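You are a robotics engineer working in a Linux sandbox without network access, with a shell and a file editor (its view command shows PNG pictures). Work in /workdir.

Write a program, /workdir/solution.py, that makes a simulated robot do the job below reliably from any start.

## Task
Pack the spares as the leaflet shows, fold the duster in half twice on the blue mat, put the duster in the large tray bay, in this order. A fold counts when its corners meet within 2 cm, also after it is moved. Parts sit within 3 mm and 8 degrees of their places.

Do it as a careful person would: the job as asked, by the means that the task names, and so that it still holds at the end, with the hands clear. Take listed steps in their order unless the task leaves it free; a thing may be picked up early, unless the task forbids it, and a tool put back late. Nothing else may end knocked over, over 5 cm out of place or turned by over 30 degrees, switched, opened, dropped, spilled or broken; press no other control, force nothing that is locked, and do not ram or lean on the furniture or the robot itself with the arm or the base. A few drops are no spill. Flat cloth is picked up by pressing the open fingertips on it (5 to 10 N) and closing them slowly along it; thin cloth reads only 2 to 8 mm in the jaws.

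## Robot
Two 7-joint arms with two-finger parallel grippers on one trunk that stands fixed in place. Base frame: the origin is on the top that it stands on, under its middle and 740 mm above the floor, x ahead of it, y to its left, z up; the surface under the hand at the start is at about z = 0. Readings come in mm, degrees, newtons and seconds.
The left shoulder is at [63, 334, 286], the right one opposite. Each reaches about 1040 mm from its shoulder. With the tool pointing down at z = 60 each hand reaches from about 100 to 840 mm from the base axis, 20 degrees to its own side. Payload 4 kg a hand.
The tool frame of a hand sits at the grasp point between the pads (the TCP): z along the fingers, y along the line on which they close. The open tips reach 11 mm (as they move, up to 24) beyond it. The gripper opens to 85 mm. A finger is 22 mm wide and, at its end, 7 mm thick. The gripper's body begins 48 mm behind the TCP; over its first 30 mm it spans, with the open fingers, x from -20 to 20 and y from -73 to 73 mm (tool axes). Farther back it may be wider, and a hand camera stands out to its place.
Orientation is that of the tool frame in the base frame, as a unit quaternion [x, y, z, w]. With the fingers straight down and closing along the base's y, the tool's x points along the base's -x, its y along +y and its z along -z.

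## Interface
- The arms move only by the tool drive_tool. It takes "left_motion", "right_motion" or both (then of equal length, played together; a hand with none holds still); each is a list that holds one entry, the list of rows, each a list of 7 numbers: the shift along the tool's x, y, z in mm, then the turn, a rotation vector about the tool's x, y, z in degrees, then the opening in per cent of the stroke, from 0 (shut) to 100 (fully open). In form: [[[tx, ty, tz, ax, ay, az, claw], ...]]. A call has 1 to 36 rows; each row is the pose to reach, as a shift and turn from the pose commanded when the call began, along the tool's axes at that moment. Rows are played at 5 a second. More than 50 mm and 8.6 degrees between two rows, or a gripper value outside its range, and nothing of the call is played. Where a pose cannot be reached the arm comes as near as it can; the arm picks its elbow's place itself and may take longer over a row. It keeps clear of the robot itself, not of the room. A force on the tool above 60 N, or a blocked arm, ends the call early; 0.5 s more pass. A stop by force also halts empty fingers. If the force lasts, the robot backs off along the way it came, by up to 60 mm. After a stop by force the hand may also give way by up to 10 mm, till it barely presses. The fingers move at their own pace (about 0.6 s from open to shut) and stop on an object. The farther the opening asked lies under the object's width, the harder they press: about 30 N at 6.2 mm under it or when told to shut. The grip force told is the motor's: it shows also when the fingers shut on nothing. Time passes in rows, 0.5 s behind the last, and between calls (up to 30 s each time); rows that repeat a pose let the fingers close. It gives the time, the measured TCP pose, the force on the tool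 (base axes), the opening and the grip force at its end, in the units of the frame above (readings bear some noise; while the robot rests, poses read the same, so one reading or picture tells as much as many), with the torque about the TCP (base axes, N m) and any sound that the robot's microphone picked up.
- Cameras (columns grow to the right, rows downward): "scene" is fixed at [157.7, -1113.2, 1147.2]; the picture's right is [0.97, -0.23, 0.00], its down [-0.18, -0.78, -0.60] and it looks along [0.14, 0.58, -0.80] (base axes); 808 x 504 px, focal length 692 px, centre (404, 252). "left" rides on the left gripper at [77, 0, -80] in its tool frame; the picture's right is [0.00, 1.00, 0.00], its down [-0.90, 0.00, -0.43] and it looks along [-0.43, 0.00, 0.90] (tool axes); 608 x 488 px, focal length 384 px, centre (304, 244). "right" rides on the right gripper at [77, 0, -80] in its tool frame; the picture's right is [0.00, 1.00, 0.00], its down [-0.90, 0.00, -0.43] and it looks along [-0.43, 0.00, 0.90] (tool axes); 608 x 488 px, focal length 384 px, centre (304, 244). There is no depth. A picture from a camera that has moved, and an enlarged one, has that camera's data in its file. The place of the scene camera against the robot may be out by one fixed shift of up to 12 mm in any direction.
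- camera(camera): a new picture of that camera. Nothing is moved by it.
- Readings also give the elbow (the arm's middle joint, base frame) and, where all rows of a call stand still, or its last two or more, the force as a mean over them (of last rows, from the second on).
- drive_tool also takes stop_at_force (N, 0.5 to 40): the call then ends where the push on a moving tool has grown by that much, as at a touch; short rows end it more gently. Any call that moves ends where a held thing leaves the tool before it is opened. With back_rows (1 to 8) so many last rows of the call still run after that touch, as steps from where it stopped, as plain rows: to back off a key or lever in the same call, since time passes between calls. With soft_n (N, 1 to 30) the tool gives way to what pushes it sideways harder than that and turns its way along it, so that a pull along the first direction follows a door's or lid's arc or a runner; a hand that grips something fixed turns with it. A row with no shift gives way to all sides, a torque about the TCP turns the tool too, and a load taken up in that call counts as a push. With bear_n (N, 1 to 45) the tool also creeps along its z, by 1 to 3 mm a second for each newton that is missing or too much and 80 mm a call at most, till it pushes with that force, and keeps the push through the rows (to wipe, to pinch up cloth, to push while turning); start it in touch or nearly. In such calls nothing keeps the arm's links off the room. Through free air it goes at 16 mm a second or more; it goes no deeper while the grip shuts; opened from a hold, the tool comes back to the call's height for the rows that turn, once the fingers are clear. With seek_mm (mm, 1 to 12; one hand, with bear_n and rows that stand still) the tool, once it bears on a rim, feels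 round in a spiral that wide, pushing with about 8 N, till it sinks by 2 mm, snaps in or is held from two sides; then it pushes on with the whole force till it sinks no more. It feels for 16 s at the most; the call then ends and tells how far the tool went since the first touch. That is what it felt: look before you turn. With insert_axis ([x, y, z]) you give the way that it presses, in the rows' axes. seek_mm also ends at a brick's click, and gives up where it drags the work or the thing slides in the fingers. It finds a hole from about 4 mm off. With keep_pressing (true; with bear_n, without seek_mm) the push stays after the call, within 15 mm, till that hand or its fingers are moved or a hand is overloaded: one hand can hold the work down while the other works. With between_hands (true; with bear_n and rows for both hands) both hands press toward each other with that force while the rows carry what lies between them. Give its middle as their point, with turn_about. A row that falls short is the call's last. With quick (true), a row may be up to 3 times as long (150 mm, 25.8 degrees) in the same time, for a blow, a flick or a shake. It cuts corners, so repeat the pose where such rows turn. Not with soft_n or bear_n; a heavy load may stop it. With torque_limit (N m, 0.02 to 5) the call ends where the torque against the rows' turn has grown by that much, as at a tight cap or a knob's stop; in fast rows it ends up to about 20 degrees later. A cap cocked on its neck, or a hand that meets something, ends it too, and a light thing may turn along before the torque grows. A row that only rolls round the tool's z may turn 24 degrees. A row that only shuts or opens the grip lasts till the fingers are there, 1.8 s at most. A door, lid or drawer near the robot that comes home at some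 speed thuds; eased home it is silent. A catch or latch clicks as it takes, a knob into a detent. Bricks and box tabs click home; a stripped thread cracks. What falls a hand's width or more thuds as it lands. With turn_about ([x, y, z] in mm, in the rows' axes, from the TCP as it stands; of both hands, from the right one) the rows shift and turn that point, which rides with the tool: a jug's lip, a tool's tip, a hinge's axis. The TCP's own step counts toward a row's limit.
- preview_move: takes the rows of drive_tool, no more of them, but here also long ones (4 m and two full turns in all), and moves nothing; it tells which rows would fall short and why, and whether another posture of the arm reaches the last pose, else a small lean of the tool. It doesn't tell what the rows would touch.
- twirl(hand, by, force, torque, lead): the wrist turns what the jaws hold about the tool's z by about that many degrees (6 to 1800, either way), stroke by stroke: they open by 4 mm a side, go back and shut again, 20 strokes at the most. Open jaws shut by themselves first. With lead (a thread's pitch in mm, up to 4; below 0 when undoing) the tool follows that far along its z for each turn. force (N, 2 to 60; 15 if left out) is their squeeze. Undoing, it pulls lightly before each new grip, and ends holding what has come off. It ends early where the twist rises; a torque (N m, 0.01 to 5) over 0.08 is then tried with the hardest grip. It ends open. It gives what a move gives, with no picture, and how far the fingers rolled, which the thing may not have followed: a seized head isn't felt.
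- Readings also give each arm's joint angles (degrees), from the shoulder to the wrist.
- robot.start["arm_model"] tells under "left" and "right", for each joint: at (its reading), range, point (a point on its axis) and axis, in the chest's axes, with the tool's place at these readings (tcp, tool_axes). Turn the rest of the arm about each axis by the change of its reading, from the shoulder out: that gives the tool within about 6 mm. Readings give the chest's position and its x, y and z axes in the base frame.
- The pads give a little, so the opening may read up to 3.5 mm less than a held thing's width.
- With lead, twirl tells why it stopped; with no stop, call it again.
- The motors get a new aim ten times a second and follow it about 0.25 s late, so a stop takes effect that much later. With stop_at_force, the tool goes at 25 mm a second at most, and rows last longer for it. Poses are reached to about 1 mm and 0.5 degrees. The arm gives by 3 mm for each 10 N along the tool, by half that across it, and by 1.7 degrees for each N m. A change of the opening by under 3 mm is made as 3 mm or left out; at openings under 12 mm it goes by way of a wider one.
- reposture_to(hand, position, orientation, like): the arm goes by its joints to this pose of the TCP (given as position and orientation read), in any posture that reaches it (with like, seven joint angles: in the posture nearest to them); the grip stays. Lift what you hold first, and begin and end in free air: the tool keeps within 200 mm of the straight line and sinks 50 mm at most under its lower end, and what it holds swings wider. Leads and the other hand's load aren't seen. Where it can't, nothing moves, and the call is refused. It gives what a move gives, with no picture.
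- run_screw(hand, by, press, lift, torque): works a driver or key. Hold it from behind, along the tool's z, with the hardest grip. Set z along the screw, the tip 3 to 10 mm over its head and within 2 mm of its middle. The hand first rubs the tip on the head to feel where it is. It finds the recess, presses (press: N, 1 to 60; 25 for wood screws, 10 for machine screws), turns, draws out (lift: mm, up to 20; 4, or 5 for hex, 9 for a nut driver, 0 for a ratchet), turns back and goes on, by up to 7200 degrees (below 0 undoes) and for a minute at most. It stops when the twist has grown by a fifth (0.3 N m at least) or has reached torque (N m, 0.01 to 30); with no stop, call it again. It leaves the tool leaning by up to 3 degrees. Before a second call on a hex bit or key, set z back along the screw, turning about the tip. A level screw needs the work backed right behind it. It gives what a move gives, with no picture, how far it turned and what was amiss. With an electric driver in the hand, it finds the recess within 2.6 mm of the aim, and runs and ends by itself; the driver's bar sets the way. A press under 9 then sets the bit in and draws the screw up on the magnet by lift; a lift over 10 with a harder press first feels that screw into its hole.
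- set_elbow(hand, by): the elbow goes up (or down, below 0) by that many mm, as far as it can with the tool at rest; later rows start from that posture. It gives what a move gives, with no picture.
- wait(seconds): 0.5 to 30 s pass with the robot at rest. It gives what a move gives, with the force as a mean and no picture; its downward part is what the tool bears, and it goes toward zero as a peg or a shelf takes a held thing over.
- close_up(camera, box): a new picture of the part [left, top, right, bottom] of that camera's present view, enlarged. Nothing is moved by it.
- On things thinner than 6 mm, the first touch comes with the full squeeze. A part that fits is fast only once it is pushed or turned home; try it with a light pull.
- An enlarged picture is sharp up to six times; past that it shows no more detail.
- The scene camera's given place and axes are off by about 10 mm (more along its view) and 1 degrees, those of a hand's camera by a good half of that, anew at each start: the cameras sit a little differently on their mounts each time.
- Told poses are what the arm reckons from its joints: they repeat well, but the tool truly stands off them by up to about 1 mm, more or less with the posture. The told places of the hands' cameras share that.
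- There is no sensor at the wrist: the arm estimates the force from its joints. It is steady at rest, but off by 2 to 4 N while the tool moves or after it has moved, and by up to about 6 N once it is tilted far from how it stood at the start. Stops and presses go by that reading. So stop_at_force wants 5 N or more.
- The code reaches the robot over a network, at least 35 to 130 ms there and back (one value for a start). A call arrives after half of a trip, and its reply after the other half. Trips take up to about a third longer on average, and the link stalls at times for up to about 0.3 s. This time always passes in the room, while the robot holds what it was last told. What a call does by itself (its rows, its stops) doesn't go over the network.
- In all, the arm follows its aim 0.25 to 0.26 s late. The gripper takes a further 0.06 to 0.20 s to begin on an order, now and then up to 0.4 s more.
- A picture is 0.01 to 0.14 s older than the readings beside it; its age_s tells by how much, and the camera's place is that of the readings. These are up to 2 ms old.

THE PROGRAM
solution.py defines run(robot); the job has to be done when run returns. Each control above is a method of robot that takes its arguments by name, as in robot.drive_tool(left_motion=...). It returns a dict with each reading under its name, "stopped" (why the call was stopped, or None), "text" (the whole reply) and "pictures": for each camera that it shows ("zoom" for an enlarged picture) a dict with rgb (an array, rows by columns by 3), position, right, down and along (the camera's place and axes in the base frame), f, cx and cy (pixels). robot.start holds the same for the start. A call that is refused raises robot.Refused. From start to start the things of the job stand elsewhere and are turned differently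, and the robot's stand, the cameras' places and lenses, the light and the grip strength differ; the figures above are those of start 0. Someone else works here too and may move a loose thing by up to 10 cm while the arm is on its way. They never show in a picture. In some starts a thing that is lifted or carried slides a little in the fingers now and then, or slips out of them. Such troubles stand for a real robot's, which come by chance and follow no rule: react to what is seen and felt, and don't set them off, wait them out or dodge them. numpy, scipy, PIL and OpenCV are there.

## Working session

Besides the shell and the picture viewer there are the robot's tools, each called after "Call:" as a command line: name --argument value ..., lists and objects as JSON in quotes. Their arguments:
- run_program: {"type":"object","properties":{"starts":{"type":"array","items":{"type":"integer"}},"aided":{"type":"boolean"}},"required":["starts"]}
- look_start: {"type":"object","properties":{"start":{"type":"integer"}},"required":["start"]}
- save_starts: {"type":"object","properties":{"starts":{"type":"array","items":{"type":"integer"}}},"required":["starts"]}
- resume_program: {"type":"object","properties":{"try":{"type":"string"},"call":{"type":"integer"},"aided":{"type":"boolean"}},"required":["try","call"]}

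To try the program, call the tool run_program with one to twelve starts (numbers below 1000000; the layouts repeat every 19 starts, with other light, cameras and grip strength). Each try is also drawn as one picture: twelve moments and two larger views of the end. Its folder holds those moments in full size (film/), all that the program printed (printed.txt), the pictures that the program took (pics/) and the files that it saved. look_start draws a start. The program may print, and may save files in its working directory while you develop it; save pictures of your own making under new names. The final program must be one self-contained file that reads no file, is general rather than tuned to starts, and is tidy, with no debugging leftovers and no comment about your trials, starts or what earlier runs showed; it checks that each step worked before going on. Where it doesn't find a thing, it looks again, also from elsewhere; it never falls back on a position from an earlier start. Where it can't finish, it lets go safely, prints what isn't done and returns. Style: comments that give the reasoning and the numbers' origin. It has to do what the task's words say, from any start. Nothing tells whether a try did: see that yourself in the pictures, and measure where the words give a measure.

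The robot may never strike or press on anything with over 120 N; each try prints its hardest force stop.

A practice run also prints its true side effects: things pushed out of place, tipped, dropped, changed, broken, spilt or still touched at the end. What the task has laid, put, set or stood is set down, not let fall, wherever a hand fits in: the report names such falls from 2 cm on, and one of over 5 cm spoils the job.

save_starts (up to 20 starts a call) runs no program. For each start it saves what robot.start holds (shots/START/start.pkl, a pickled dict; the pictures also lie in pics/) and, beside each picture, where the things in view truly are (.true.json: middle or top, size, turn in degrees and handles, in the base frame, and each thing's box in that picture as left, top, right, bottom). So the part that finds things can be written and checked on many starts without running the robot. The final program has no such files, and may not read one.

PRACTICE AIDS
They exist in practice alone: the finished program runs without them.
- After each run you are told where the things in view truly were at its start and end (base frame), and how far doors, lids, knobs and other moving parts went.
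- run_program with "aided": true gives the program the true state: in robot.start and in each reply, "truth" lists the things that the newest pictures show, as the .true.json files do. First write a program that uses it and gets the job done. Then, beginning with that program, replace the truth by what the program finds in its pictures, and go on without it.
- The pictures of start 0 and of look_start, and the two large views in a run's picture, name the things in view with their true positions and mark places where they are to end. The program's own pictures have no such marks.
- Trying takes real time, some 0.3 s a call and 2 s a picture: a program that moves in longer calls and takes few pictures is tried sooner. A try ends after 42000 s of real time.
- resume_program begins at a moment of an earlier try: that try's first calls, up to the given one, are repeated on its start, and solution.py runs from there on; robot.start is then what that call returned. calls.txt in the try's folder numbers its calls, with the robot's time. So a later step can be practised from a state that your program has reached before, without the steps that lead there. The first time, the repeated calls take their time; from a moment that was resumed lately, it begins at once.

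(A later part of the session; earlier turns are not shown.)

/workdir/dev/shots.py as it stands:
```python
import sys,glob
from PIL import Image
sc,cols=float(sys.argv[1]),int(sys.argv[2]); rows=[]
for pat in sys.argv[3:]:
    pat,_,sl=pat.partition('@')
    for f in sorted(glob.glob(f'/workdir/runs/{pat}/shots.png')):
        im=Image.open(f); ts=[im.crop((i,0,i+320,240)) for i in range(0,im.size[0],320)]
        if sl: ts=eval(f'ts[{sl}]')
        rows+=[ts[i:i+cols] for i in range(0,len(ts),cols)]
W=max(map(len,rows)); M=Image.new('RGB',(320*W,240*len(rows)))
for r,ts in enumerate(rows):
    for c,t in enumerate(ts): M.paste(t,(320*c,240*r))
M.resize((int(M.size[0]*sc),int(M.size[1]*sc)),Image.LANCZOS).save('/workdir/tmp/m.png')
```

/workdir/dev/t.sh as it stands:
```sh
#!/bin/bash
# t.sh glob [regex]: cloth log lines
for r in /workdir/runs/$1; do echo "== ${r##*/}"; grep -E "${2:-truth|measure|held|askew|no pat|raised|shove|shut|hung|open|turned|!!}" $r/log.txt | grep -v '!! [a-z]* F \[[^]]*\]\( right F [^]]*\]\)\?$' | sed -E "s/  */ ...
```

```bash
cd /workdir; sed -n 290,560p dev/src/g_fold.py; cat dev/src/f_outline.py
```

```text
        for _ in range(ROUNDS):
            outline = self.straighten(self.survey())
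            if (quad := self.lies_flat(outline, 12)) is not None:
                return quad
            open_part = outline.area / DUSTER ** 2
            if self.drawn is not None:   # what trails farthest lies farthest from the hands, and of a square that is a corner
                tail = outline.points[np.argmin(outline.points @ self.drawn)]
                if 0.38 < open_part < 0.6:
                    # Doubled over, it has a second corner on top of that one, just where a finger has to press.
                    inward = unit(at_height(outline.middle - tail, 0))
                    self.draw(tail + 68 * inward, 45 * inward, 2)
                    outline = self.survey()
                    tail = outline.points[np.argmin(outline.points @ self.drawn)]
                self.sure, self.drawn = self.sure + [tail], None
            best, stale = (open_part, 0) if open_part > min(best + 0.08, 0.8) else (best, stale + 1)
            if stale < 2 and (plan := self.best_pair(outline)) is not None:
                self.hang_out(outline, *plan)
            else:
                self.drag_out(outline)
                best, stale = 0.0, 0
        raise Trouble("the duster could not be spread flat")

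    # ---- smoothing

    def pressing(self, hand, place, yaw, layers, *heights, floor=MAT_TOP):
        """Poses of the shut fingers at these heights over where they would press that many layers flat."""
        lean = np.linalg.norm(self.reach(hand, at_height(place, floor), yaw, way=-self.mat.v).lean)
        touch = floor + LAYER * layers + 7 * np.sin(np.radians(lean))   # leaning, they touch with an edge
        return [self.reach(hand, at_height(place, touch + z), yaw, way=-self.mat.v) for z in heights]

    def pat(self, hand, yaw, spots, layers, floor=MAT_TOP):
        """Press the shut fingers on each spot with about 10 N, which takes the creases of a grip out. They
        come straight down: the cloth clings to them, so that any stroke would pleat it. False if out of reach."""
        # The last rows are short so as not to strike; 3 mm is what the arm gives at 10 N.
        rows = [pose for spot in spots for pose in self.pressing(hand, spot, yaw, layers, 22, 8, 2, -3, -3, 22, floor=floor)]
        over = rows[0].shifted(50 * UP)
        if not self.arms.can({hand: [over] + rows[3::6]}):
            return False
        self.arms.go(**{hand: over})
        self.arms.go(30.0, -self.mat.v, **{hand: rows})
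        self.arms.lift(110, hand)
        return True

    def smooth(self, hand, pins, way, layers):
        """Hold the cloth down at each pin with one finger and spread the other along `way`, just above it. That
        rolls out a hem that lies curled back. The hand leans so that only the first finger presses. False if out of reach."""
        arms, yaw = self.arms, 150 + wrap(bearing(way) - 60, 180)

        def pose(pin, gap):
            lean = np.arcsin(P["float"] / (gap + 7))
            tips = at_height(pin, MAT_TOP + LAYER * layers) + (gap / 2 + 7) * (np.cos(lean) * way + np.sin(lean) * UP)
            return Pose.of_tips(tips, yaw, np.degrees(lean) * way, gap)
        self.bench.park(OTHER[hand])
        for pin in pins:
            rows = [pose(pin, gap) for gap in (16, *np.arange(16, STROKE + 1, 4.6))]
            if self.strain(hand, rows[-1]) == np.inf or not arms.can({hand: [rows[0].shifted(45 * UP), rows[0], rows[-1]]}):
                log("  no smooth", hand)
                return False
            arms.go(**{hand: rows[0].shifted(45 * UP)})
            arms.go(8.0, **{hand: [rows[0].shifted(z * UP) for z in (8, 2, -2)]})
            arms.play({hand: [row.shifted(-2 * UP) for row in rows] + [rows[-1].shifted(z * UP) for z in (8, 45)]})
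        arms.lift(110, hand)
        log("  smoothed", snap=1)
        return True

    def dress(self, quad, layers, *corners):
        """Pat these corners of the quad flat, from the inside out."""
        for k in corners:
            along, across = (unit(quad[j] - quad[k]) for j in (k ^ 1, 3 - k))
            spots = [quad[k] + u * along + v * across for v in (33, 19, 5) for u in (29, 9)]
            for hand, other, yaw in (("left", "right", self.yaw), ("left", "right", self.yaw + 180), ("right", "left", self.yaw)):
                self.bench.park(other)
                if self.pat(hand, yaw % 330, spots, layers):
                    break
                log("  no pat", k, hand, yaw)

    def corner(self, hand, quad, k, floor=0.0):
        """A close look at the far right (0) or far left (1) corner of a stack: where the top layer's corner
        is, and the one that shows farthest from it."""
        frame = Frame(quad[k], bearing(quad[0] - quad[1]) + 90 * k)
        view = self.bench.look(hand, Pose.looking(frame(-50, -20, floor) if k else frame(-38, -38, floor), 230, self.yaw + 45 + 45 * k, 19))
        top, other = (frame(*p) for p in layers_at(view, frame))
        log("  corner", k, self.mat.local(top), self.mat.local(other), snap=view)
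        return top, other

    def draw(self, start, way, layers):
        """Move the top layer by one finger. The others stay, as the mat holds better than cloth on cloth."""
        rows = (self.pressing("left", start, self.yaw, layers, 60, 8, 2, -1, -1)
                + self.pressing("left", start + way, self.yaw, layers, -1, -1, 22))
        self.bench.park("right")
        if self.strain("left", rows[3]) < np.inf and self.arms.can({"left": rows[::3]}):
            self.arms.go(left=rows[0])
            self.arms.go(8.0, -self.mat.v, left=rows[1:])
            self.arms.lift(110, "left")

    # ---- folding

    def fold_once(self, quad):
        """Lift it by its midline, so that both halves hang equally long, and lay them toward the near side."""
        left, right = (quad[1] + quad[2]) / 2, (quad[0] + quad[3]) / 2
        along = unit(right - left)
        yaw, off = 135 + wrap(bearing(along) + 45), P["bias"] * np.cross(UP, along)
        grips = {"left": self.reach("left", left + 35 * along + off, yaw, PINCH), "right": self.reach("right", right - 35 * along + off, yaw, PINCH)}
        self.arms.go(**self.ready())
        if self.pinch(grips):
            us = self.stations(self.arms.aim, 28)
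            self.arms.go(15.0, **self.raising(self.arms.aim, us, 166))
            self.track(us, [(205, 166)])
            self.track(us, [(190, 136), (153, 101), (115, 61), (75, 26), (35, 12)], 12.0)
            log("  held", self.arms.width("left"), self.arms.width("right"))
        self.let_go(*HANDS, gap=34.0)

    def shove(self, hand, hem, inward, yaw, layers, depth):
        """Take all layers at a hem and raise them a little; False, with the hand clear, if one stayed
        behind. A pinch would gather only the top layer. Here one finger stands on the cloth, `depth` from
        the hem, and the other on the mat, and that one shoves the hems up to the first. The hand rolls as
        it shuts, so that both stay down on their two levels."""
        arms, step = self.arms, LAYER * layers

        def poses(depth, wide):
            return [Pose.of_tips(at_height(hem, MAT_TOP + step / 2) + (depth - max(gap, 8) / 2) * inward, 135 + wrap(yaw - 135),
                                 np.degrees(step / (max(gap, P["level"][layers]) + 7)) * inward, gap) for gap in closing(wide)]
        rows = poses(depth, depth + 8)
        self.bench.park(OTHER[hand])
        if not arms.can({hand: [rows[0].shifted(60 * UP), rows[0], rows[-1]]}):
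            log("  no shove")
            return 0
        arms.go(**{hand: rows[0].shifted(60 * UP)})
        arms.go(15.0, **{hand: rows[0].shifted(12 * UP)})
        arms.touch(hand, 21)
        sunk = (arms.aim[hand].place - rows[0].place)[2] * UP
        for more in (9, 7, 0):
            arms.play({hand: [pose.shifted(sunk) for pose in rows]}, bear_n=12)
            shut, w = arms.aim[hand].but(gap=0.0), arms.width(hand)
            arms.go(3.0, **{hand: [shut.shifted(4 * UP)] * 3})
            log("  shoved", depth, sunk[2], w, arms.width(hand))
            # Jaws that stay wider than the doubled layers are propped open by a kink and grip only that.
            # A little more cloth between them tips it over.
            if arms.width(hand) < P["jam"][layers] or not more:
                break
            depth += more
            rows = poses(depth, more + 14)
            arms.go(3.0, **{hand: [rows[0].shifted(sunk + 4 * UP), rows[0].shifted(sunk)]})
        arms.go(8.0, **{hand: [shut.shifted(3 * inward + 15 * UP), shut.shifted(20 * inward + 45 * UP)]})
        view, bare = self.bench.look(hand), Frame(hem + 12 * inward, bearing(inward))
        behind = view.plan(view.colour("orange"), bare, CLOTH_TOP, 4, 1.0).mean()
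        log("  raised", arms.width(hand), behind, snap=view)
        if P["trust"] or behind < 0.3 and 1.0 < arms.width(hand):
            return depth
        arms.go(8.0, **{hand: [shut.shifted(3 * inward + 15 * UP), shut.shifted(2 * UP)]})
        self.unshove(hand, inward, depth)
        self.pat(hand, shut.yaw, [hem + d * inward for d in (depth - 10, depth / 2, 7)], layers)
        return False

    def unshove(self, hand, inward, depth):
        """Open by the outer finger alone, so that the hems spring back the way they were shoved."""
        held = self.arms.aim[hand]
        self.arms.play({hand: [held.shifted(-(gap - 4) / 2 * inward).but(gap=gap) for gap in np.linspace(14, depth, 4)]})
        self.arms.lift(110, hand, step=15.0)

    def fold_twice(self, outline, quad, attempt):
        """Turn the right end over onto the left one like a page. False if it wasn't got hold of."""
        arms = self.arms
        share, depth = P["grips2"][attempt % 4]
        start, end = (share * far + (1 - share) * near for far, near in ((quad[0], quad[3]), (quad[1], quad[2])))
        along = unit(end - start)
        start = outline.edge(start, along)
        if not (depth := self.shove("left", start, along, bearing(along) + 90, 2, depth)):
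            return False
        yaw, hinge = arms.aim["left"].yaw, at_height((start + end) / 2, 0)
        radius = (end - start) @ along / 2 - depth + 4
        # The fingers lean over with the page, so that the hem flops outward when they open.
        arms.go(12.0, left=[Pose.of_tips(hinge - (radius + P["long"] * t) * np.cos(np.pi * t) * along
                                         + (8 + P["z"] * t + P["arc"] * np.sin(np.pi * t)) * UP, yaw, -P["lean"] * t * along, 0.0)
                            for t in np.linspace(0, P["upto"], 9)[2:]])
        log("  held", arms.width("left"), snap=1)
        arms.jaws(2, left=P["open"])
        out = arms.aim["left"].but(lean=-P["lean2"] * along)
        arms.go(6.0, left=[out.shifted(P["out"] * along + P["up"] * UP), out.shifted((P["out"] + 5) * along + 60 * UP)])
        log("  turned", snap=1)
        across = unit(quad[1] - quad[2])
        self.smooth("left", [quad[1] - P["pin"] * along - v * across for v in P["lanes"]], along, 4)
        self.pat("left", yaw, [quad[1] - u * along - v * across for u in (20, 4) for v in (67, 47, 27, 7)], 4)
        return True

    def put_away(self, outline, quad, attempt):
        """Take it by the tip where all four corners meet, so that they can't part. It then hangs flat, and is
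        laid along the bay's diagonal. False if it wasn't got hold of."""
        arms, tray = self.arms, self.bench.tray
        inward = unit(unit(quad[0] - quad[1]) + unit(quad[2] - quad[1]))
        tip = quad[1] + ((outline.points - quad[1]) @ inward).min() * inward
        if not (depth := self.shove("right", tip, inward, bearing(inward) - 90, 4, (60, 64, 57)[attempt % 3])):
            return False
        held = arms.aim["right"].but(lean=0 * UP)
        arms.go(15.0, right=[held.shifted(d * inward + z * UP) for d, z in ((30, 90), (60, 175))])
        way, yaw, hang = unit(tray.u - tray.v), tray.yaw + 45, DUSTER / np.sqrt(2) - depth
        end = tray(*TIP_AT) - (depth - 4) * way

        def over(back, z, lean=0):
            return Pose.of_tips(at_height(end - back * way, z), yaw, lean * way, 0.0)
        arms.go(20.0, right=over(hang + 10, 215))
        arms.go(12.0, right=[over(hang, hang + 16), over(hang - 30, hang - 20), over(50, 65), over(-4, 28, 12), over(0, 12, 6)])
        log("  held", arms.width("right"), snap=1)
        self.unshove("right", -way, depth - 12)
        outline = self.view_tip(end + 10 * way, "open")
        self.lower_tip(end + (((outline.points - end) @ way).max() - 9) * way, way, yaw)
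        self.view_tip(end, "pressed")
        return True

    def view_tip(self, place, text):
        outline = Outline(self.bench.look("right", Pose.looking(place, 230, self.bench.tray.yaw + 180, 15)), TRAY_FLOOR + 6)
        log("  tip", text, snap=outline.view)
        return outline

    def lower_tip(self, tip, way, yaw):
        """The grip leaves the tip arched. Pressed straight down, its lowest corner would tuck under; so one
        finger draws the stack back over the slippery floor while the other comes down on the arch."""
        arms, gap = self.arms, 58.0

        def pose(t, z):
            lean = np.arcsin(26 * (1 - t) / (gap + 7))
            heel = at_height(tip - (36 * t + (gap + 10) * np.cos(lean)) * way, TRAY_FLOOR + 4 * LAYER + z)
            return Pose.of_tips(heel + (gap / 2 + 7) * (np.cos(lean) * way + np.sin(lean) * UP), yaw, np.degrees(lean) * way, gap)
        arms.go(right=pose(0, 60))
        arms.go(8.0, right=[pose(0, z) for z in (8, 2, -2)])
        arms.play({"right": [pose(t, -2 - 1.5 * t) for t in np.linspace(0, 1, 12)] + [pose(1, z) for z in (-3.5, 8, 45)]})

    def measure(self, hand, place, height):
        self.bench.park("left" if hand == "right" else "right")
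        outline = self.view_of(hand, place, height)
        quad = outline.quad(self.mat.yaw)
        log(" measure", lengths(quad), *outline.misfit(quad), outline.whole, show=True)
        return outline, quad

    def fold_and_stow(self):
        self.fold_once(self.spread())
        quad = self.measure("left", self.mat(30, 85), 500)[1]
        self.dress(quad, 2, 0, 1)
        for k in (0, 1):
            self.corner("left", quad, k)
        self.finish()

    def finish(self):
        any(self.fold_twice(*self.measure("left", self.mat(30, 85), 500), k) for k in range(4))
        outline, quad = self.measure("left", self.mat(-30, 85), 330)
        self.corner("left", quad, 1)
        self.put_away(outline, quad, 0) or any(self.put_away(*self.measure("left", self.mat(-30, 85), 330), k) for k in (1, 2))
        self.measure("right", self.bench.tray(*BAY_CENTRE), 330)


def closing(wide):
    """Openings for a slow pinch. Under 12 mm each step would go by way of a wider one, so the last stretch is one step."""
    return [wide, wide, wide, *np.arange(wide - 4, 12.5, -4), 0, 0, 0]


ROUNDS = 10
TIP_AT = (86.0, -141.0)
P = dict(bias=0, level={2: 45, 4: 14}, jam={2: 5.6, 4: 7.5}, trust=True, long=0, arc=70, z=10, lean=40, lean2=20, open=24.0, out=50, up=2, upto=1,
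         float=5.0, pin=88, lanes=(55, 16, 105), natural=0.6, grips2=((0.66, 50), (0.5, 54), (0.6, 47), (0.5, 57)))


# --------------------------------------------------------------------------- the duster's shape

class Corner:
    """A tip of the silhouette: where it is, the ways its two edges run, the angle between them, and
    how like a square corner of one flat layer it is (0 to 1). A place on a hem may stand in for the
    corner that lies `short` mm farther on."""

    def __init__(self, place, edges, angle, clean, short=0.0):
        self.place, self.edges, self.angle, self.clean, self.short = place, edges, angle, clean, short


class Outline:
    """The duster's silhouette on the level z: `points` in the base frame, anticlockwise, a millimetre apart."""
    HALF = 400

    def __init__(self, view, z):
        self.view, self.frame = view, Frame(view.place, 0)
        cover = np.uint8(self.plan(view.colour("orange"), z) > 0.5)
        blobs = cv2.findContours(cv2.morphologyEx(cover, cv2.MORPH_OPEN, np.ones((3, 3), np.uint8)),
                                 cv2.RETR_EXTERNAL, cv2.CHAIN_APPROX_NONE)[0]
        blob = max(blobs, key=cv2.contourArea, default=None)
        self.area = 0.0 if blob is None else cv2.contourArea(blob)
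        if self.area < 3500:   # the oil dropper has its colour too, but even a tight wad is larger
            self.area = 0.0
            return
        self.mask = cv2.drawContours(np.zeros_like(cover), [blob], 0, 1, -1) > 0
        ring = blob[:, 0, ::-1] - float(self.HALF)
        ring = ring if cv2.contourArea(np.float32(ring), oriented=True) > 0 else ring[::-1]
        ring = ndimage.gaussian_filter1d(ring, 1.2, axis=0, mode="wrap")
        run = np.r_[0, np.cumsum(np.linalg.norm(np.diff(ring, axis=0), axis=1))]
        self.points = self.frame(*(np.interp(np.arange(run[-1]), run, x) for x in ring.T), z)
        self.middle = self.frame(*(np.argwhere(self.mask).mean(axis=0) - self.HALF), z)
        x, y = view.project(self.points).T
        # Shut fingers reach up to row 310 in the middle of the picture, their knuckles to row 420.
        self.whole = bool(np.all((abs(x - 304) < 298) & (y > 5) & (y < np.clip(250 + abs(x - 304), 304, 410))))
        # Where the cloth slopes, its nap shines pale; the edge of a layer casts a shadow.
        depth, light = (cv2.GaussianBlur(self.plan(image, z), (0, 0), 1.5) for image in (view.rg - view.bg, view.light))
        self.flat = self.mask & (depth > np.percentile(depth[self.mask], 85) - 0.22) & (np.hypot(*np.gradient(light)) < 0.02)

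    def plan(self, image, z):
        return self.view.plan(image, self.frame, z, self.HALF, 1.0)

    def likeness(self, place, inward, angle, radius):
        """How well the cloth round `place` agrees with a flat wedge of that angle: overlap over union."""
        u, v = np.mgrid[-radius:radius + 1, -radius:radius + 1]
        near = np.hypot(u, v) < radius
        wedge = near & (abs(wrap(bearing((u, v)) - inward)) < angle / 2)
        a, b = np.round(self.frame.local(place)).astype(int) + self.HALF
        mask, flat = (np.pad(m, radius)[a:a + len(u), b:b + len(u)] for m in (self.mask, self.flat))
        return (flat & wedge).sum() / (mask & near | wedge).sum()

    def corners(self):
        ahead, back = (np.roll(self.points, k, axis=0) - self.points for k in (-26, 26))
        angles = (bearing(back.T) - bearing(ahead.T)) % 360
        found = []
        for i in np.flatnonzero((angles == ndimage.minimum_filter1d(angles, 41, mode="wrap")) & (angles < 135)):
            ring = np.roll(self.points, -i, axis=0)
            found.append(Corner(ring[0], [unit(ring[40 * k] - ring[6 * k]) for k in (1, -1)], angles[i],
                                self.likeness(ring[0], bearing(ahead[i]) + angles[i] / 2, 90, 50)))
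        return found

    def pairs(self):
        """Places that two hands might take: any two tips, or a clean corner and a place far along its hem.
        The corner at that hem's end is often doubled over, and only falls open if it is left free."""
        corners = self.corners()
        pairs = [(a, b) for a in corners for b in corners if a is not b]
        for corner in (c for c in corners if c.clean > 0.6):
            ring = np.roll(self.points, -np.linalg.norm(self.points - corner.place, axis=1).argmin(), axis=0)
            for k in (1, -1):
                end, held = ring[240 * k % len(ring)], ring[220 * k % len(ring)]
                if np.linalg.norm(end - corner.place) > 232 and self.straight(corner.place, end):
                    back = unit(ring[190 * k] - end)
                    stand_in = Corner(end, [back], 180, self.likeness(held, bearing(back) - 90 * k, 180, 32), DUSTER - 240)
                    pairs += [(corner, stand_in), (stand_in, corner)]
        return pairs

    def straight(self, a, b):
        """Whether the silhouette runs straight from a to b."""
        along = a + np.linspace(0.1, 0.9, 17)[:, None] * (b - a)
        return np.linalg.norm(along[:, None] - self.points, axis=2).min(axis=1).max() < 12

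    def edge(self, near, inward):
        """The place by `near` where a finger that comes along `inward` meets the silhouette."""
        way = Frame(near, bearing(inward))
        x, y = way.local(self.points).T
        met = x[(abs(y) < 11) & (abs(x) < 45)]
        return way(np.median(met) if len(met) else 0.0, 0, near[2])

    def quad(self, yaw):
        """Corners of the four straight lines that fit it best, anticlockwise from the one nearest to yaw + 45."""
        centre, _, turn = cv2.minAreaRect(np.float32(self.points[:, :2]))
        lines = []
        for k in range(4):
            side = Frame(centre, yaw + wrap(turn - yaw, 90) + 90 * k)
            x, y = side.local(self.points).T
            on = self.points[(x > 0.5 * x.max()) & (abs(y) < 0.75 * abs(y).max()), :2]
            dx, dy, x0, y0 = cv2.fitLine(np.float32(on), cv2.DIST_L1, 0, 0.01, 0.001).ravel()
            lines.append((dy, -dx, dx * y0 - dy * x0))
        meets = np.cross(lines, np.roll(lines, -1, axis=0))
        return np.c_[meets[:, :2] / meets[:, 2:], np.full(4, self.points[0, 2])]

    def misfit(self, quad):
        """How far each corner of the quad is from the silhouette, and the silhouette at worst from its sides."""
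        sides = np.float32(quad[:, :2])
        return (np.linalg.norm(quad[:, None] - self.points, axis=2).min(axis=1),
                max(abs(cv2.pointPolygonTest(sides, (float(x), float(y)), True)) for x, y, _ in self.points[::3]))


def layers_at(view, frame):
    """Of a stack that fills the quarter u, v < 0 of `frame`: the corner of its top layer, and the corner
    that shows farthest from it, each as (u, v). The edge of a layer shows on the next one as a thin dark line."""
    half, step = 70, 0.5
    cover = np.uint8(view.plan(view.colour("orange"), frame, frame.centre[2] + 7, half, step) > 0.5)
    inner = np.float32(cv2.erode(cover, np.ones((7, 7), np.uint8)))
    light = view.plan(view.light + view.rg / 2, frame, frame.centre[2] + 7, half, step) * inner
    wide, fine = (cv2.GaussianBlur(light, (0, 0), s) / (cv2.GaussianBlur(inner, (0, 0), s) + 1e-6) for s in (5, 1))
    # Averaged along either hem, the line has no gaps where the layers touch, and the grain is down to 0.005.
    lines = np.max([ndimage.gaussian_filter((wide - fine) * inner, blur) for blur in ((9, 0), (0, 9))], axis=0)
    marks, _ = ndimage.label(lines > 0.019, np.ones((3, 3)))
    spans = np.array([0] + [np.hypot(a.stop - a.start, b.stop - b.start) * step for a, b in ndimage.find_objects(marks)])
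    free = (cover > 0) & (spans[marks] < 18)
    # Rays from well inside end where the top layer does.
    ways, reach = np.array([heading(a)[:2] for a in np.arange(0, 91)]), np.arange(0, 100, step)
    cells = (-48 + ways[:, None] * reach[:, None] + half) / step
    ends = ndimage.median_filter(reach[ndimage.map_coordinates(free, cells.T, order=0).argmin(axis=0)], 5)
    rim = -48 + ways * ends[:, None]
    cloth = np.argwhere(cover) * step - half
    top, tips = rim[rim.sum(axis=1).argmax()], cloth[(cloth @ [[1, 1, 0.4], [0.4, 1, 1]]).argmax(axis=0)]
    return top, tips[np.linalg.norm(tips - top, axis=1).argmax()]


def lengths(quad):
    """Of a quad's sides: far, left, near, right."""
    return np.linalg.norm(quad - np.roll(quad, -1, axis=0), axis=1)
```

Call:
resume_program --try "143_start5" --call 153 --aided true

```text
start 5: the program ran to its end; ended at 473 s after 47 calls; force stops 0; side effects: none; picture: runs/145_start5/film.png
truly, at the start (base frame, mm): spares tray middle [389.0, -438.0, 12.0], turned -45.0 degrees; red wire nozzle middle [598.0, -586.0, 23.0], turned -48.0 degrees; yellow wire nozzle middle [369.0, -655.0, 23.0], turned -57.0 degrees; green wire nozzle middle [518.0, -644.0, 23.0], turned -29.0 degrees; spare sensor middle [606.0, -453.0, 23.0], turned -54.0 degrees; oil dropper middle [685.0, -488.0, 37.0], turned -16.0 degrees; grease pot middle [466.0, -682.0, 16.0], turned -34.0 degrees; test wire spool middle [532.0, -559.0, 17.0], turned -41.0 degrees; fuse pack middle [566.0, -499.0, 16.0], turned -11.0 degrees; duster middle [184.0, -192.0, 23.0], its own corners [[86.0, -217.0, 16.0], [173.0, -241.0, 5.0], [193.0, -240.0, 18.0], [220.0, -118.0, 4.0]], 24% lying open; blue mat top [159.0, -201.0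, 3.0], turned -45.0 degrees; large tray bay top [344.0, -483.0, 4.0], turned -45.0 degrees; leaflet middle [588.0, -138.0, 133.0], turned -33.0 degrees
truly, at the end (base frame, mm): spares tray middle [389.0, -438.0, 12.0], turned -45.0 degrees; red wire nozzle middle [598.0, -586.0, 23.0], turned -48.0 degrees; yellow wire nozzle middle [369.0, -655.0, 23.0], turned -57.0 degrees; green wire nozzle middle [518.0, -644.0, 23.0], turned -29.0 degrees; spare sensor middle [606.0, -453.0, 23.0], turned -54.0 degrees; oil dropper middle [685.0, -488.0, 37.0], turned -16.0 degrees; grease pot middle [466.0, -682.0, 16.0], turned -34.0 degrees; test wire spool middle [532.0, -559.0, 17.0], turned -41.0 degrees; fuse pack middle [566.0, -499.0, 16.0], turned -11.0 degrees; duster middle [369.0, -506.0, 14.0], its own corners [[295.0, -512.0, 23.0], [277.0, -515.0, 27.0], [276.0, -536.0, 6.0], [313.0, -532.0, 5.0]], 24% lying open; large tray bay top [345.0, -483.0, 4.0], turned -45.0 degrees; leaflet middle [597.0, -130.0, 133.0], turned -36.0 degrees
```

```bash
cd /workdir; bash dev/t.sh '145_*' 'state|seeded|clamped|!!'; python3 dev/shots.py 1.2 3 '145_*'
```

```text
== 145_start5
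[161] state exposed 165,152,13 170,152,7 -93,151,7 -104,154,12 |274
[164] seeded 1.23 6.8
[166] state seed 1 134,172,14 138,172,7 -47,178,7 -57,184,11 |195
[170] state ruck 135,171,15 136,172,7 -46,176,8 -54,184,13 |191
[173] seeded 2.03 7.5
[174] state seed 2 140,145,18 145,157,10 -54,159,6 -68,173,14 |214
[178] state ruck 142,147,17 146,156,8 -55,159,6 -68,173,15 |214
[180] state ruck 142,147,17 146,156,8 -55,159,6 -68,173,15 |214
[184] clamped 3.6
[185] state clamped 127,150,12 143,157,8 -42,159,6 -68,173,15 |212
[188] state hung -40,147,75 -49,159,56 -73,154,76 -86,165,40 |60
[190] state laid 32,134,4 13,152,6 14,153,20 -24,158,15 |62
[194] state hung 220,-116,77 226,-135,57 249,-133,78 251,-145,39 |57
[196] state in tray 324,-125,23 309,-142,25 345,-127,5 316,-156,5 |44
[200] state end 316,-126,23 305,-141,27 343,-128,5 319,-157,6 |45
```

View /workdir/tmp/m.png

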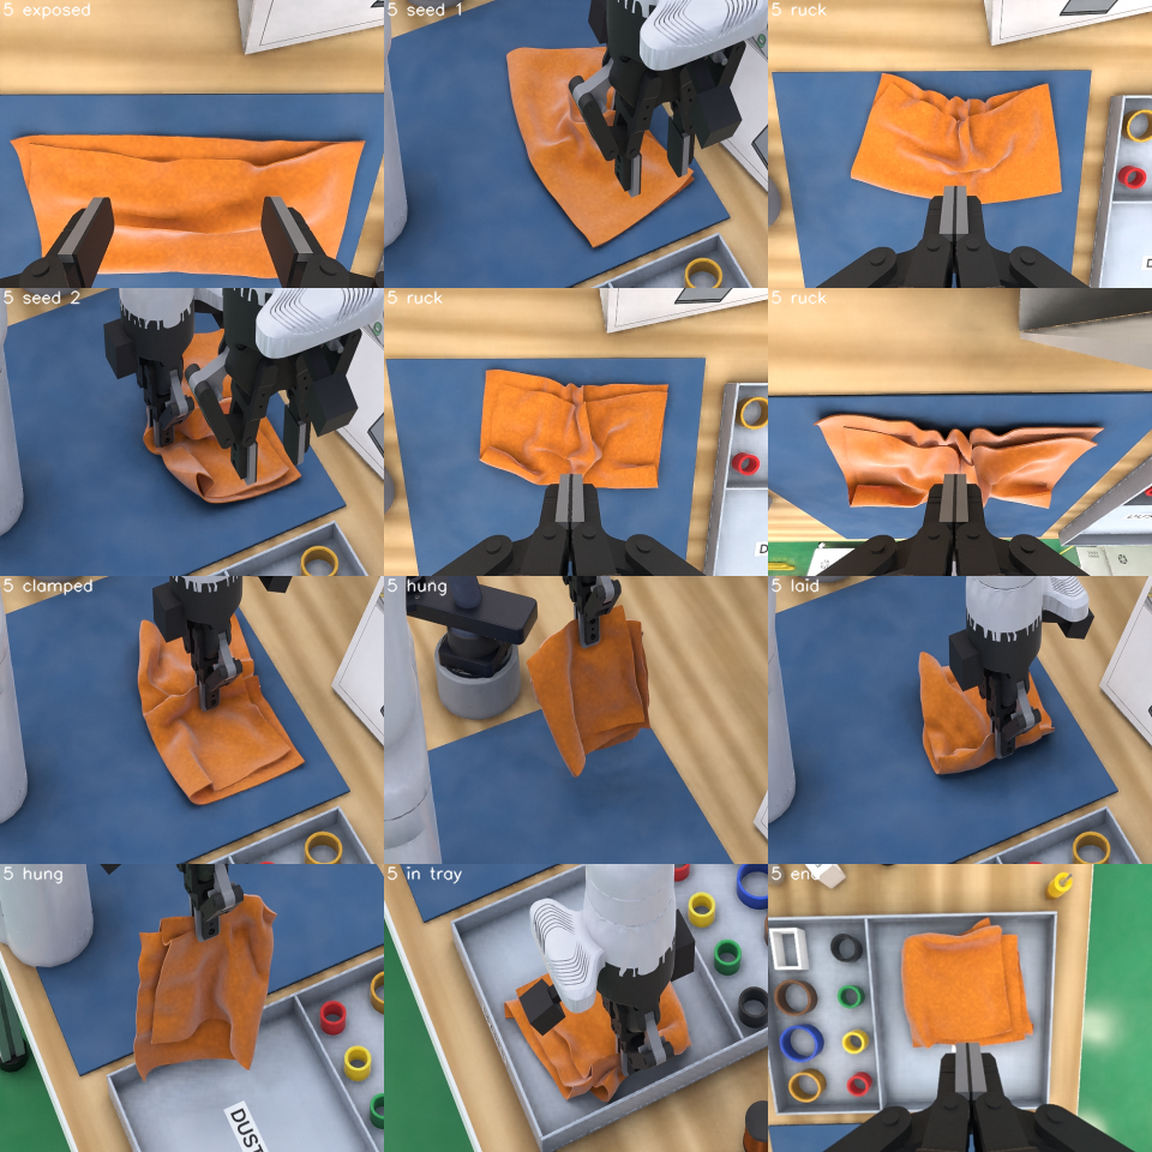

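```bash
cd /workdir
cat dev/ex.py dev/dv.py dev/cl.py
```

```text
"""dev: experiment helpers"""
import sys,os,re; sys.path.insert(0,'/workdir/dev')
import dv, cl, main, numpy as np, cv2
from main import *
from PIL import Image
def variant(vs,first):
    return vs[(int(re.search(r'runs/(\d+)_',os.getcwd()).group(1))-first)%len(vs)]
SHOTS=[]
def keep(im,text='',size=(320,240)):
    im=cv2.resize(np.clip(im,0,255).astype(np.uint8),size,interpolation=cv2.INTER_AREA)
    cv2.putText(im,text,(2,12),0,.45,(255,255,255),1,cv2.LINE_AA); SHOTS.append(im)
    Image.fromarray(np.hstack(SHOTS)).save('shots.png')
def zoom(b,hand,target,half,text=''):
    pic=b.robot.camera(camera=hand)['pictures'][hand] if not hasattr(b,'_v') else None
    v=View(pic,b.mount[hand]); x,y=v.project(target); s=half*v.f/np.linalg.norm(target-v.place)
    box=[int(max(x-s*4/3,0)),int(max(y-s,0)),int(min(x+s*4/3,607)),int(min(y+s,487))]
    r=b.robot.close_up(camera=hand,box=box); keep(r['pictures']['zoom']['rgb'],text); return r
def truth(b,r=None):
    r=r or b.robot.camera(camera='scene')
    t=next((t for t in r.get('truth',[]) if t['name']=='duster'),None)
    if not t or 'own_corners' not in t: return None
    C=np.array(t['own_corners']); return np.c_[b.mat.local(C),C[:,2]]
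def show(C): return 'none' if C is None else ' '.join(','.join(str(int(round(x))) for x in c) for c in C)+f' |{cl.spread_of(C):.0f}'
def setup(robot,run,call):
    b=dv.restore(robot,run,call); a=b.arms
    for h in HANDS: a.aim[h]=a.measured(h,135).but(gap=a.width(h) if a.width(h)>12 else 0)
    return b,Folder(b),a,b.mat
def hem_at(o,p,inward):
    f=Frame(p,bearing(inward)); x,y=f.local(o.points).T
    m=(abs(y)<11)&(abs(x)<45); return f(np.median(x[m]),0,CLOTH_TOP)
def shove2(b,hem,inward,yaw,G,roll,force,out=8,hand='right',step=4):
    a=b.arms; w=G+out; yaw=135+wrap(yaw-135)
    g=Pose.of_tips(hem+(G-w/2)*inward,yaw,roll*inward,w)
    way=heading(yaw)*np.sign(heading(yaw)@(SHOULDER[hand]-hem))
    for _ in range(3): g=Pose.of_tips(hem+(G-w/2)*inward,yaw,Pose(g.place,yaw,roll*inward).eased(hand,way).lean,w)
    a.go(**{hand:g.shifted(60*UP)}); a.go(15.,**{hand:g.shifted(12*UP)}); a.touch(hand,21)
    gaps=[w,w,w,*np.arange(w-step,12.5,-step),0,0,0]
    a.play({hand:[a.aim[hand].shifted(inward*(w-max(x,8))/2).but(gap=x) for x in gaps]},bear_n=force)
    return g,w
def unshove(b,g,w,inward,hand='right'):
    a=b.arms; p=a.aim[hand]
    a.play({hand:[p.shifted(-inward*(x-4)/2+1*UP).but(gap=x) for x in (14,22,30,w)]}); a.lift(70,hand,step=15)
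def top(F,p,text,h=330,hand='left'):
    F.bench.park('left' if hand=='right' else 'right')
    o=F.view_of(hand,p,h); keep(o.view.plan(o.view.rgb,Frame(p,F.mat.yaw+90),8,160,1)[40:280],text); return o
SV=[]
def side(b,p,text,k=1):
    if not SV: SV.append(View(b.robot.camera(camera='scene')['pictures']['scene']))
    x,y=SV[0].project(p)
    r=b.robot.close_up(camera='scene',box=[int(x-80*k),int(y-60*k),int(x+80*k),int(y+60*k)]); keep(r['pictures']['zoom']['rgb'],text); print(text,show(truth(b,r)),b.arms.width('right'))
def shove3(b,hem,inward,yaw,G,h,force,end=0,look=None,out=8,r0=None,hand='right'):
    """roll grows so that both tips stay down on a step of h mm"""
    a=b.arms; w=G+out; yaw=135+wrap(yaw-135)
    way=heading(yaw)*np.sign(heading(yaw)@(SHOULDER[hand]-hem))
    def pose(x):
        roll=r0 if r0 is not None else np.degrees(h/(max(x,14)+7)); tips=at_height(hem,MAT_TOP+h/2)+(G-max(x,8)/2)*inward
        g=Pose.of_tips(tips,yaw,roll*inward,x)
        for _ in range(3): g=Pose.of_tips(tips,yaw,Pose(g.place,yaw,roll*inward).eased(hand,way).lean,x)
        return g
    g=pose(w)
    a.go(**{hand:g.shifted(60*UP)}); a.go(15.,**{hand:g.shifted(12*UP)}); a.touch(hand,21)
    gaps=[w,w,w,*np.arange(w-4,max(12.5,end),-4),end,end,end]
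    parts=[gaps] if look is None else [[x for x in gaps if lo<=x<hi] for hi,lo in((99,36),(36,22),(22,13),(13,0))]
    for part in parts:
        dz=a.aim[hand].place[2]-pose(a.aim[hand].gap).place[2]
        a.play({hand:[pose(x).shifted(dz*UP) for x in part]},bear_n=force)
        if look: look(part[-1])
    return g,w
def pat(F,*ps,n=10,yaw=225,hand='right'):
    a=F.arms
    for p in ps:
        a.go(**{hand:F.reach(hand,at_height(p,45),yaw)}); a.go(10.,**{hand:F.reach(hand,at_height(p,12),yaw)}); a.touch(hand,14,n); a.lift(70,hand,step=20)
FLAT={0:75,13:122,4:159,6:129}
def corner_err(b,q):
    """true corners against the quad's: (du,dv outward-positive, z)"""
    C=truth(b)
    if C is None: return 'none'
    Q=b.mat.local(q); out=[]
    for k in range(4):
        i=np.linalg.norm(C[:,:2]-Q[k],axis=1).argmin(); s=np.sign(Q[k]-Q.mean(0))
        out.append(','.join(str(int(round(x))) for x in (*((C[i,:2]-Q[k])*s),C[i,2])))
    return '  '.join(out)
def zooms(b,o,ps,half,hand='left',text=''):
    v=o.view
    for p in ps:
        x,y=v.project(p); s=half*v.f/np.linalg.norm(p-v.place)
        r=b.robot.close_up(camera=hand,box=[int(max(x-s*4/3,0)),int(max(y-s,0)),int(min(x+s*4/3,607)),int(min(y+s,487))]); keep(r['pictures']['zoom']['rgb'],text)
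def snaps(b,k=1.0):
    """scene close-up + truth at each log(..., snap=1)"""
    def snap(text,v):
        if v!=1: keep(v.rgb[130:430,104:504],f'{dv.start_no()}'+text); return ''
        if not SV: SV.append(View(b.robot.camera(camera='scene')['pictures']['scene']))
        p=b.arms.measured('right').place.copy(); p[2]=max(p[2]-90,15); x,y=SV[0].project(p)
        r=b.robot.close_up(camera='scene',box=[int(x-80*k),int(y-60*k),int(x+80*k),int(y+60*k)]); keep(r['pictures']['zoom']['rgb'],f'{dv.start_no()}'+text)
        return show(truth(b,r))
    dv.SNAP[0]=snap
    _m=Folder.measure
    def measure(s,hand,place,height,*x,**y):
        o,q=_m(s,hand,place,height,*x,**y)
        c=q.mean(0); big=max(lengths(q))>200
        im=o.view.plan(o.view.rgb,Frame(c,s.mat.yaw-90),8,200 if big else 107,1.25 if big else 2/3)
        keep(im[40:280,::-1],f'{dv.start_no()} top'); return o,q
    Folder.measure=measure
def sidev(b,p,text,k=1):
    if not SV: SV.append(View(b.robot.camera(camera='scene')['pictures']['scene']))
    x,y=SV[0].project(p)
    r=b.robot.close_up(camera='scene',box=[int(x-80*k),int(y-60*k),int(x+80*k),int(y+60*k)]); keep(r['pictures']['zoom']['rgb'],f'{dv.start_no()} '+text)
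    C=truth(b,r); return C
ORDER=[None]
def order(C):
    """B_right,T_right,T_left,B_left from a half-fold: c_i neighbours in the list are hem neighbours"""
    r=[i for i in range(4) if C[i,0]>C[:,0].mean()]; l=[i for i in range(4) if i not in r]
    nb=lambda i:[j for j in l if (j-i)%2][0]
    r.sort(key=lambda i:C[i,2]+C[nb(i),2]); ORDER[0]=[r[0],r[1],nb(r[1]),nb(r[0])]
def rep(b,p,text,hand='left',pic=True):
    C=sidev(b,p,text) if pic else truth(b)
    if C is None: print(text,'none'); return
    if ORDER[0] is None: order(C)
    C=C[ORDER[0]]; i=lambda v:','.join(str(int(round(x))) for x in v)
    print(f'{text}: Br {i(C[0])} Tr{i(C[1]-C[0])} Bl {i(C[3])} Tl{i(C[2]-C[3])} |{cl.spread_of(C):.0f} w{b.arms.width(hand)}')
    return C
def line(b,r=None):
    C=truth(b,r)
    if C is None: return 'none'
    if ORDER[0] is None: order(C)
    C=C[ORDER[0]]; i=lambda v:','.join(str(int(round(x))) for x in v)
    return f'Br {i(C[0])} Tr{i(C[1]-C[0])} Bl {i(C[3])} Tl{i(C[2]-C[3])} |{cl.spread_of(C):.0f}'
def snaps2(b,k=1.0):
    def snap(text,v):
        if v!=1: keep(v.rgb[:456],f'{dv.start_no()}'+text); return ''
        if not SV: SV.append(View(b.robot.camera(camera='scene')['pictures']['scene']))
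        h=min(HANDS,key=lambda h:np.linalg.norm((b.arms.measured(h).place-b.mat(120,60,100))*(1,1,2))*(0.3 if b.arms.width(h)>1 else 1))
        p=b.arms.measured(h).place.copy(); p[2]=max(p[2]*0.5-10,15); x,y=SV[0].project(p)
        r=b.robot.close_up(camera='scene',box=[int(x-80*k),int(y-60*k),int(x+80*k),int(y+60*k)]); keep(r['pictures']['zoom']['rgb'],f'{dv.start_no()}'+text)
        return line(b,r)
    dv.SNAP[0]=snap
    _m=Folder.measure
    def measure(s,hand,place,height,*x,**y):
        o,q=_m(s,hand,place,height,*x,**y)
        c=q.mean(0); big=max(lengths(q))>200
        im=o.view.plan(o.view.rgb,Frame(c,s.mat.yaw-90),8,200 if big else 107,1.25 if big else 2/3)
        keep(im[40:280,::-1][::-1,::-1].copy() if 0 else im[40:280,::-1],f'{dv.start_no()} top')
        T=cl.TRUTH[0]
        if T and 'own_corners' in T: dv.log('  state',line(b,{'truth':[T]}))
        return o,q
    Folder.measure=measure
def tail(n=14):
    print('\n'.join(l for l in dv.LOG if not l.startswith((' truth',' measure')))[-1500:])
import sys,os,pickle,re; sys.path.insert(0,'/workdir/dev')
import numpy as np, importlib, main
importlib.reload(main)
np.set_printoptions(precision=1,suppress=True,linewidth=170)
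def fmt(w):
    if isinstance(w,(float,np.floating)): return f'{w:.2f}'.rstrip('0').rstrip('.')
    return str(w)
LOG=[]; BENCH=[]
SNAP=[None]
def log(*w,show=False,snap=0):
    if snap and SNAP[0]: w=(*w,SNAP[0](w[0],snap))
    s=' '.join(map(fmt,w)); LOG.append(s)
    with open('log.txt','a') as f: f.write(f'[{CALLS[0]}] '+s+'\n')
    if (show and not QUIET) or VERBOSE: print(s)
    if BENCH and BENCH[0].tray is not None:
        b=BENCH[0]; pickle.dump(dict(mount=b.mount,white=b.white,tray=(b.tray.centre,b.tray.yaw),mat=b.mat and (b.mat.centre,b.mat.yaw)),open('bench.pkl','wb'))
VERBOSE=False; QUIET=False; CALLS=[0]
main.log=log
_init=main.Bench.__init__
class Counted:
    def __init__(s,r): s._r=r
    def __getattr__(s,k):
        a=getattr(s._r,k)
        if not callable(a) or k=='Refused': return a
        def f(*x,**y):
            CALLS[0]+=1; r=a(*x,**y)
            if 'left_joint angles' in r:
                with open('joints.txt','a') as fj: fj.write(f"{CALLS[0]} "+' | '.join(' '.join(f'{x:.0f}' for x in (*r[h+'_position'],))+' : '+' '.join(f'{x:.0f}' for x in r[h+'_joint angles']) for h in main.HANDS)+'\n')
            if k=='drive_tool':
                st=r['stopped']; note=[]
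                if st and 'as was asked' not in st: note.append(st[:150])
                for h in main.HANDS:
                    F=np.array(r[h+'_contact_force'])
                    if np.linalg.norm(F)>12: note.append(f'{h} F {F}')
                    if r[h+'_elbow'][2]<260: note.append(f"{h} elbow {r[h+'_elbow']}")
                note+=[f'{q}: {str(r[q])[:100]}' for q in r if not q.startswith(('stops so far','left_','right_','chest','time_s','text','truth','pictures','stopped','left joints allow','right joints allow'))]
                if note: log('  !!',*note)
            return r
        return f
def init(s,robot): _init(s,Counted(robot)); BENCH[:]=[s]
main.Bench.__init__=init
def start_no(): return int(re.search(r'start(\d+)',os.getcwd()).group(1))
def restore(robot,run,call=0):
    """Bench with the calibration of an earlier try, for resume_program"""
    b=main.Bench(robot); d=pickle.load(open(f'/workdir/runs/{run}/bench.pkl','rb')); CALLS[0]=call
    b.mount,b.white,b.tray=d['mount'],d['white'],main.Frame(*d['tray']); b.mat=d['mat'] and main.Frame(*d['mat'])
    return b
_play=main.Arms.play
def play(s,rows,**o):
    ok=_play(s,rows,**o)
    if not ok and not s.now['stopped']: log('  !! short',*[(h[0],(s.measured(h).place-r[-1].place).round().tolist()) for h,r in rows.items()])
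    return ok
main.Arms.play=play
"""dev: tiles of every duster outline with truth, choices"""
import sys; sys.path.insert(0,'/workdir/dev')
import dv, pickle, numpy as np, cv2; from dv import main
from main import *
from PIL import Image
TILES=[]; DATA=[]; TRUTH=[None]; MAT=[None]
def px(p):
    u,v=MAT[0].local(p).T; return np.stack([(290-v)*.5,(250-u)*.5],-1).round().astype(int)
def tile(view):
    m=MAT[0]; u,v=np.meshgrid(250-np.arange(230)*2.,290-np.arange(210)*2.,indexing='ij')
    if m.local(view.place)[0]>260: u=u+220; v=v-120
    q=view.project(m(u,v,5)).astype(np.float32)
    return np.ascontiguousarray(np.clip(cv2.remap(view.rgb,q[...,0],q[...,1],cv2.INTER_LINEAR),0,255).astype(np.uint8))
def save():
    if TILES: Image.fromarray(np.hstack(TILES)).save('tiles.png')
    pickle.dump(DATA,open('looks.pkl','wb'))
_look=Bench.look
def look(s,hand,pose=None):
    if pose is not None: s.arms.go(**{hand:pose})
    r=s.robot.camera(camera=hand); TRUTH[0]=next((t for t in r.get('truth',[]) if t['name']=='duster'),None)
    return View(r['pictures'][hand],s.mount[hand],s.white[hand])
Bench.look=look
def spread_of(C): return max(np.linalg.norm(a-b) for a in C for b in C)
_view_of=Folder.view_of
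_view_tail=Folder.view_tail
def view_of(s,hand=None,place=None,height=None):
    o=_view_of(s,hand,place,height) if hand else _view_tail(s); MAT[0]=s.mat; t=tile(o.view); T=TRUTH[0]; C=None
    if T and 'own_corners' in T:
        C=np.array(T['own_corners']); main.log(' truth',' '.join(','.join(str(int(round(x))) for x in c) for c in np.c_[s.mat.local(C),C[:,2]]),f'|{spread_of(C):.0f}',T['lies_open'])
        for p in px(C+(s.mat.u*-220+s.mat.v*120)*(s.mat.local(o.view.place)[0]>260)): cv2.circle(t,tuple(map(int,p)),2,(0,255,0),-1)
    cv2.putText(t,f"{dv.start_no()}:{dv.CALLS[0]} {o.area/729:.0f}%",(2,11),0,.4,(255,255,255),1,cv2.LINE_AA)
    TILES.append(t); DATA.append((dv.CALLS[0],C,T and T.get('lies_open'),list(s.sure),list(s.used))); save()
    return o
Folder.view_of=view_of; Folder.view_tail=view_of
_pinch=Folder.pinch
def pinch(s,grips,*a,**k):
    if TILES:
        for h,g in grips.items():
            c=g.place+g.turn.apply(22*UP); d=heading(g.yaw+90)*g.gap/2
            cv2.line(TILES[-1],*[tuple(map(int,px(c+k*d))) for k in(1,-1)],(0,255,255) if h=='left' else (255,0,255),1)
        save()
    return _pinch(s,grips,*a,**k)
Folder.pinch=pinch
```

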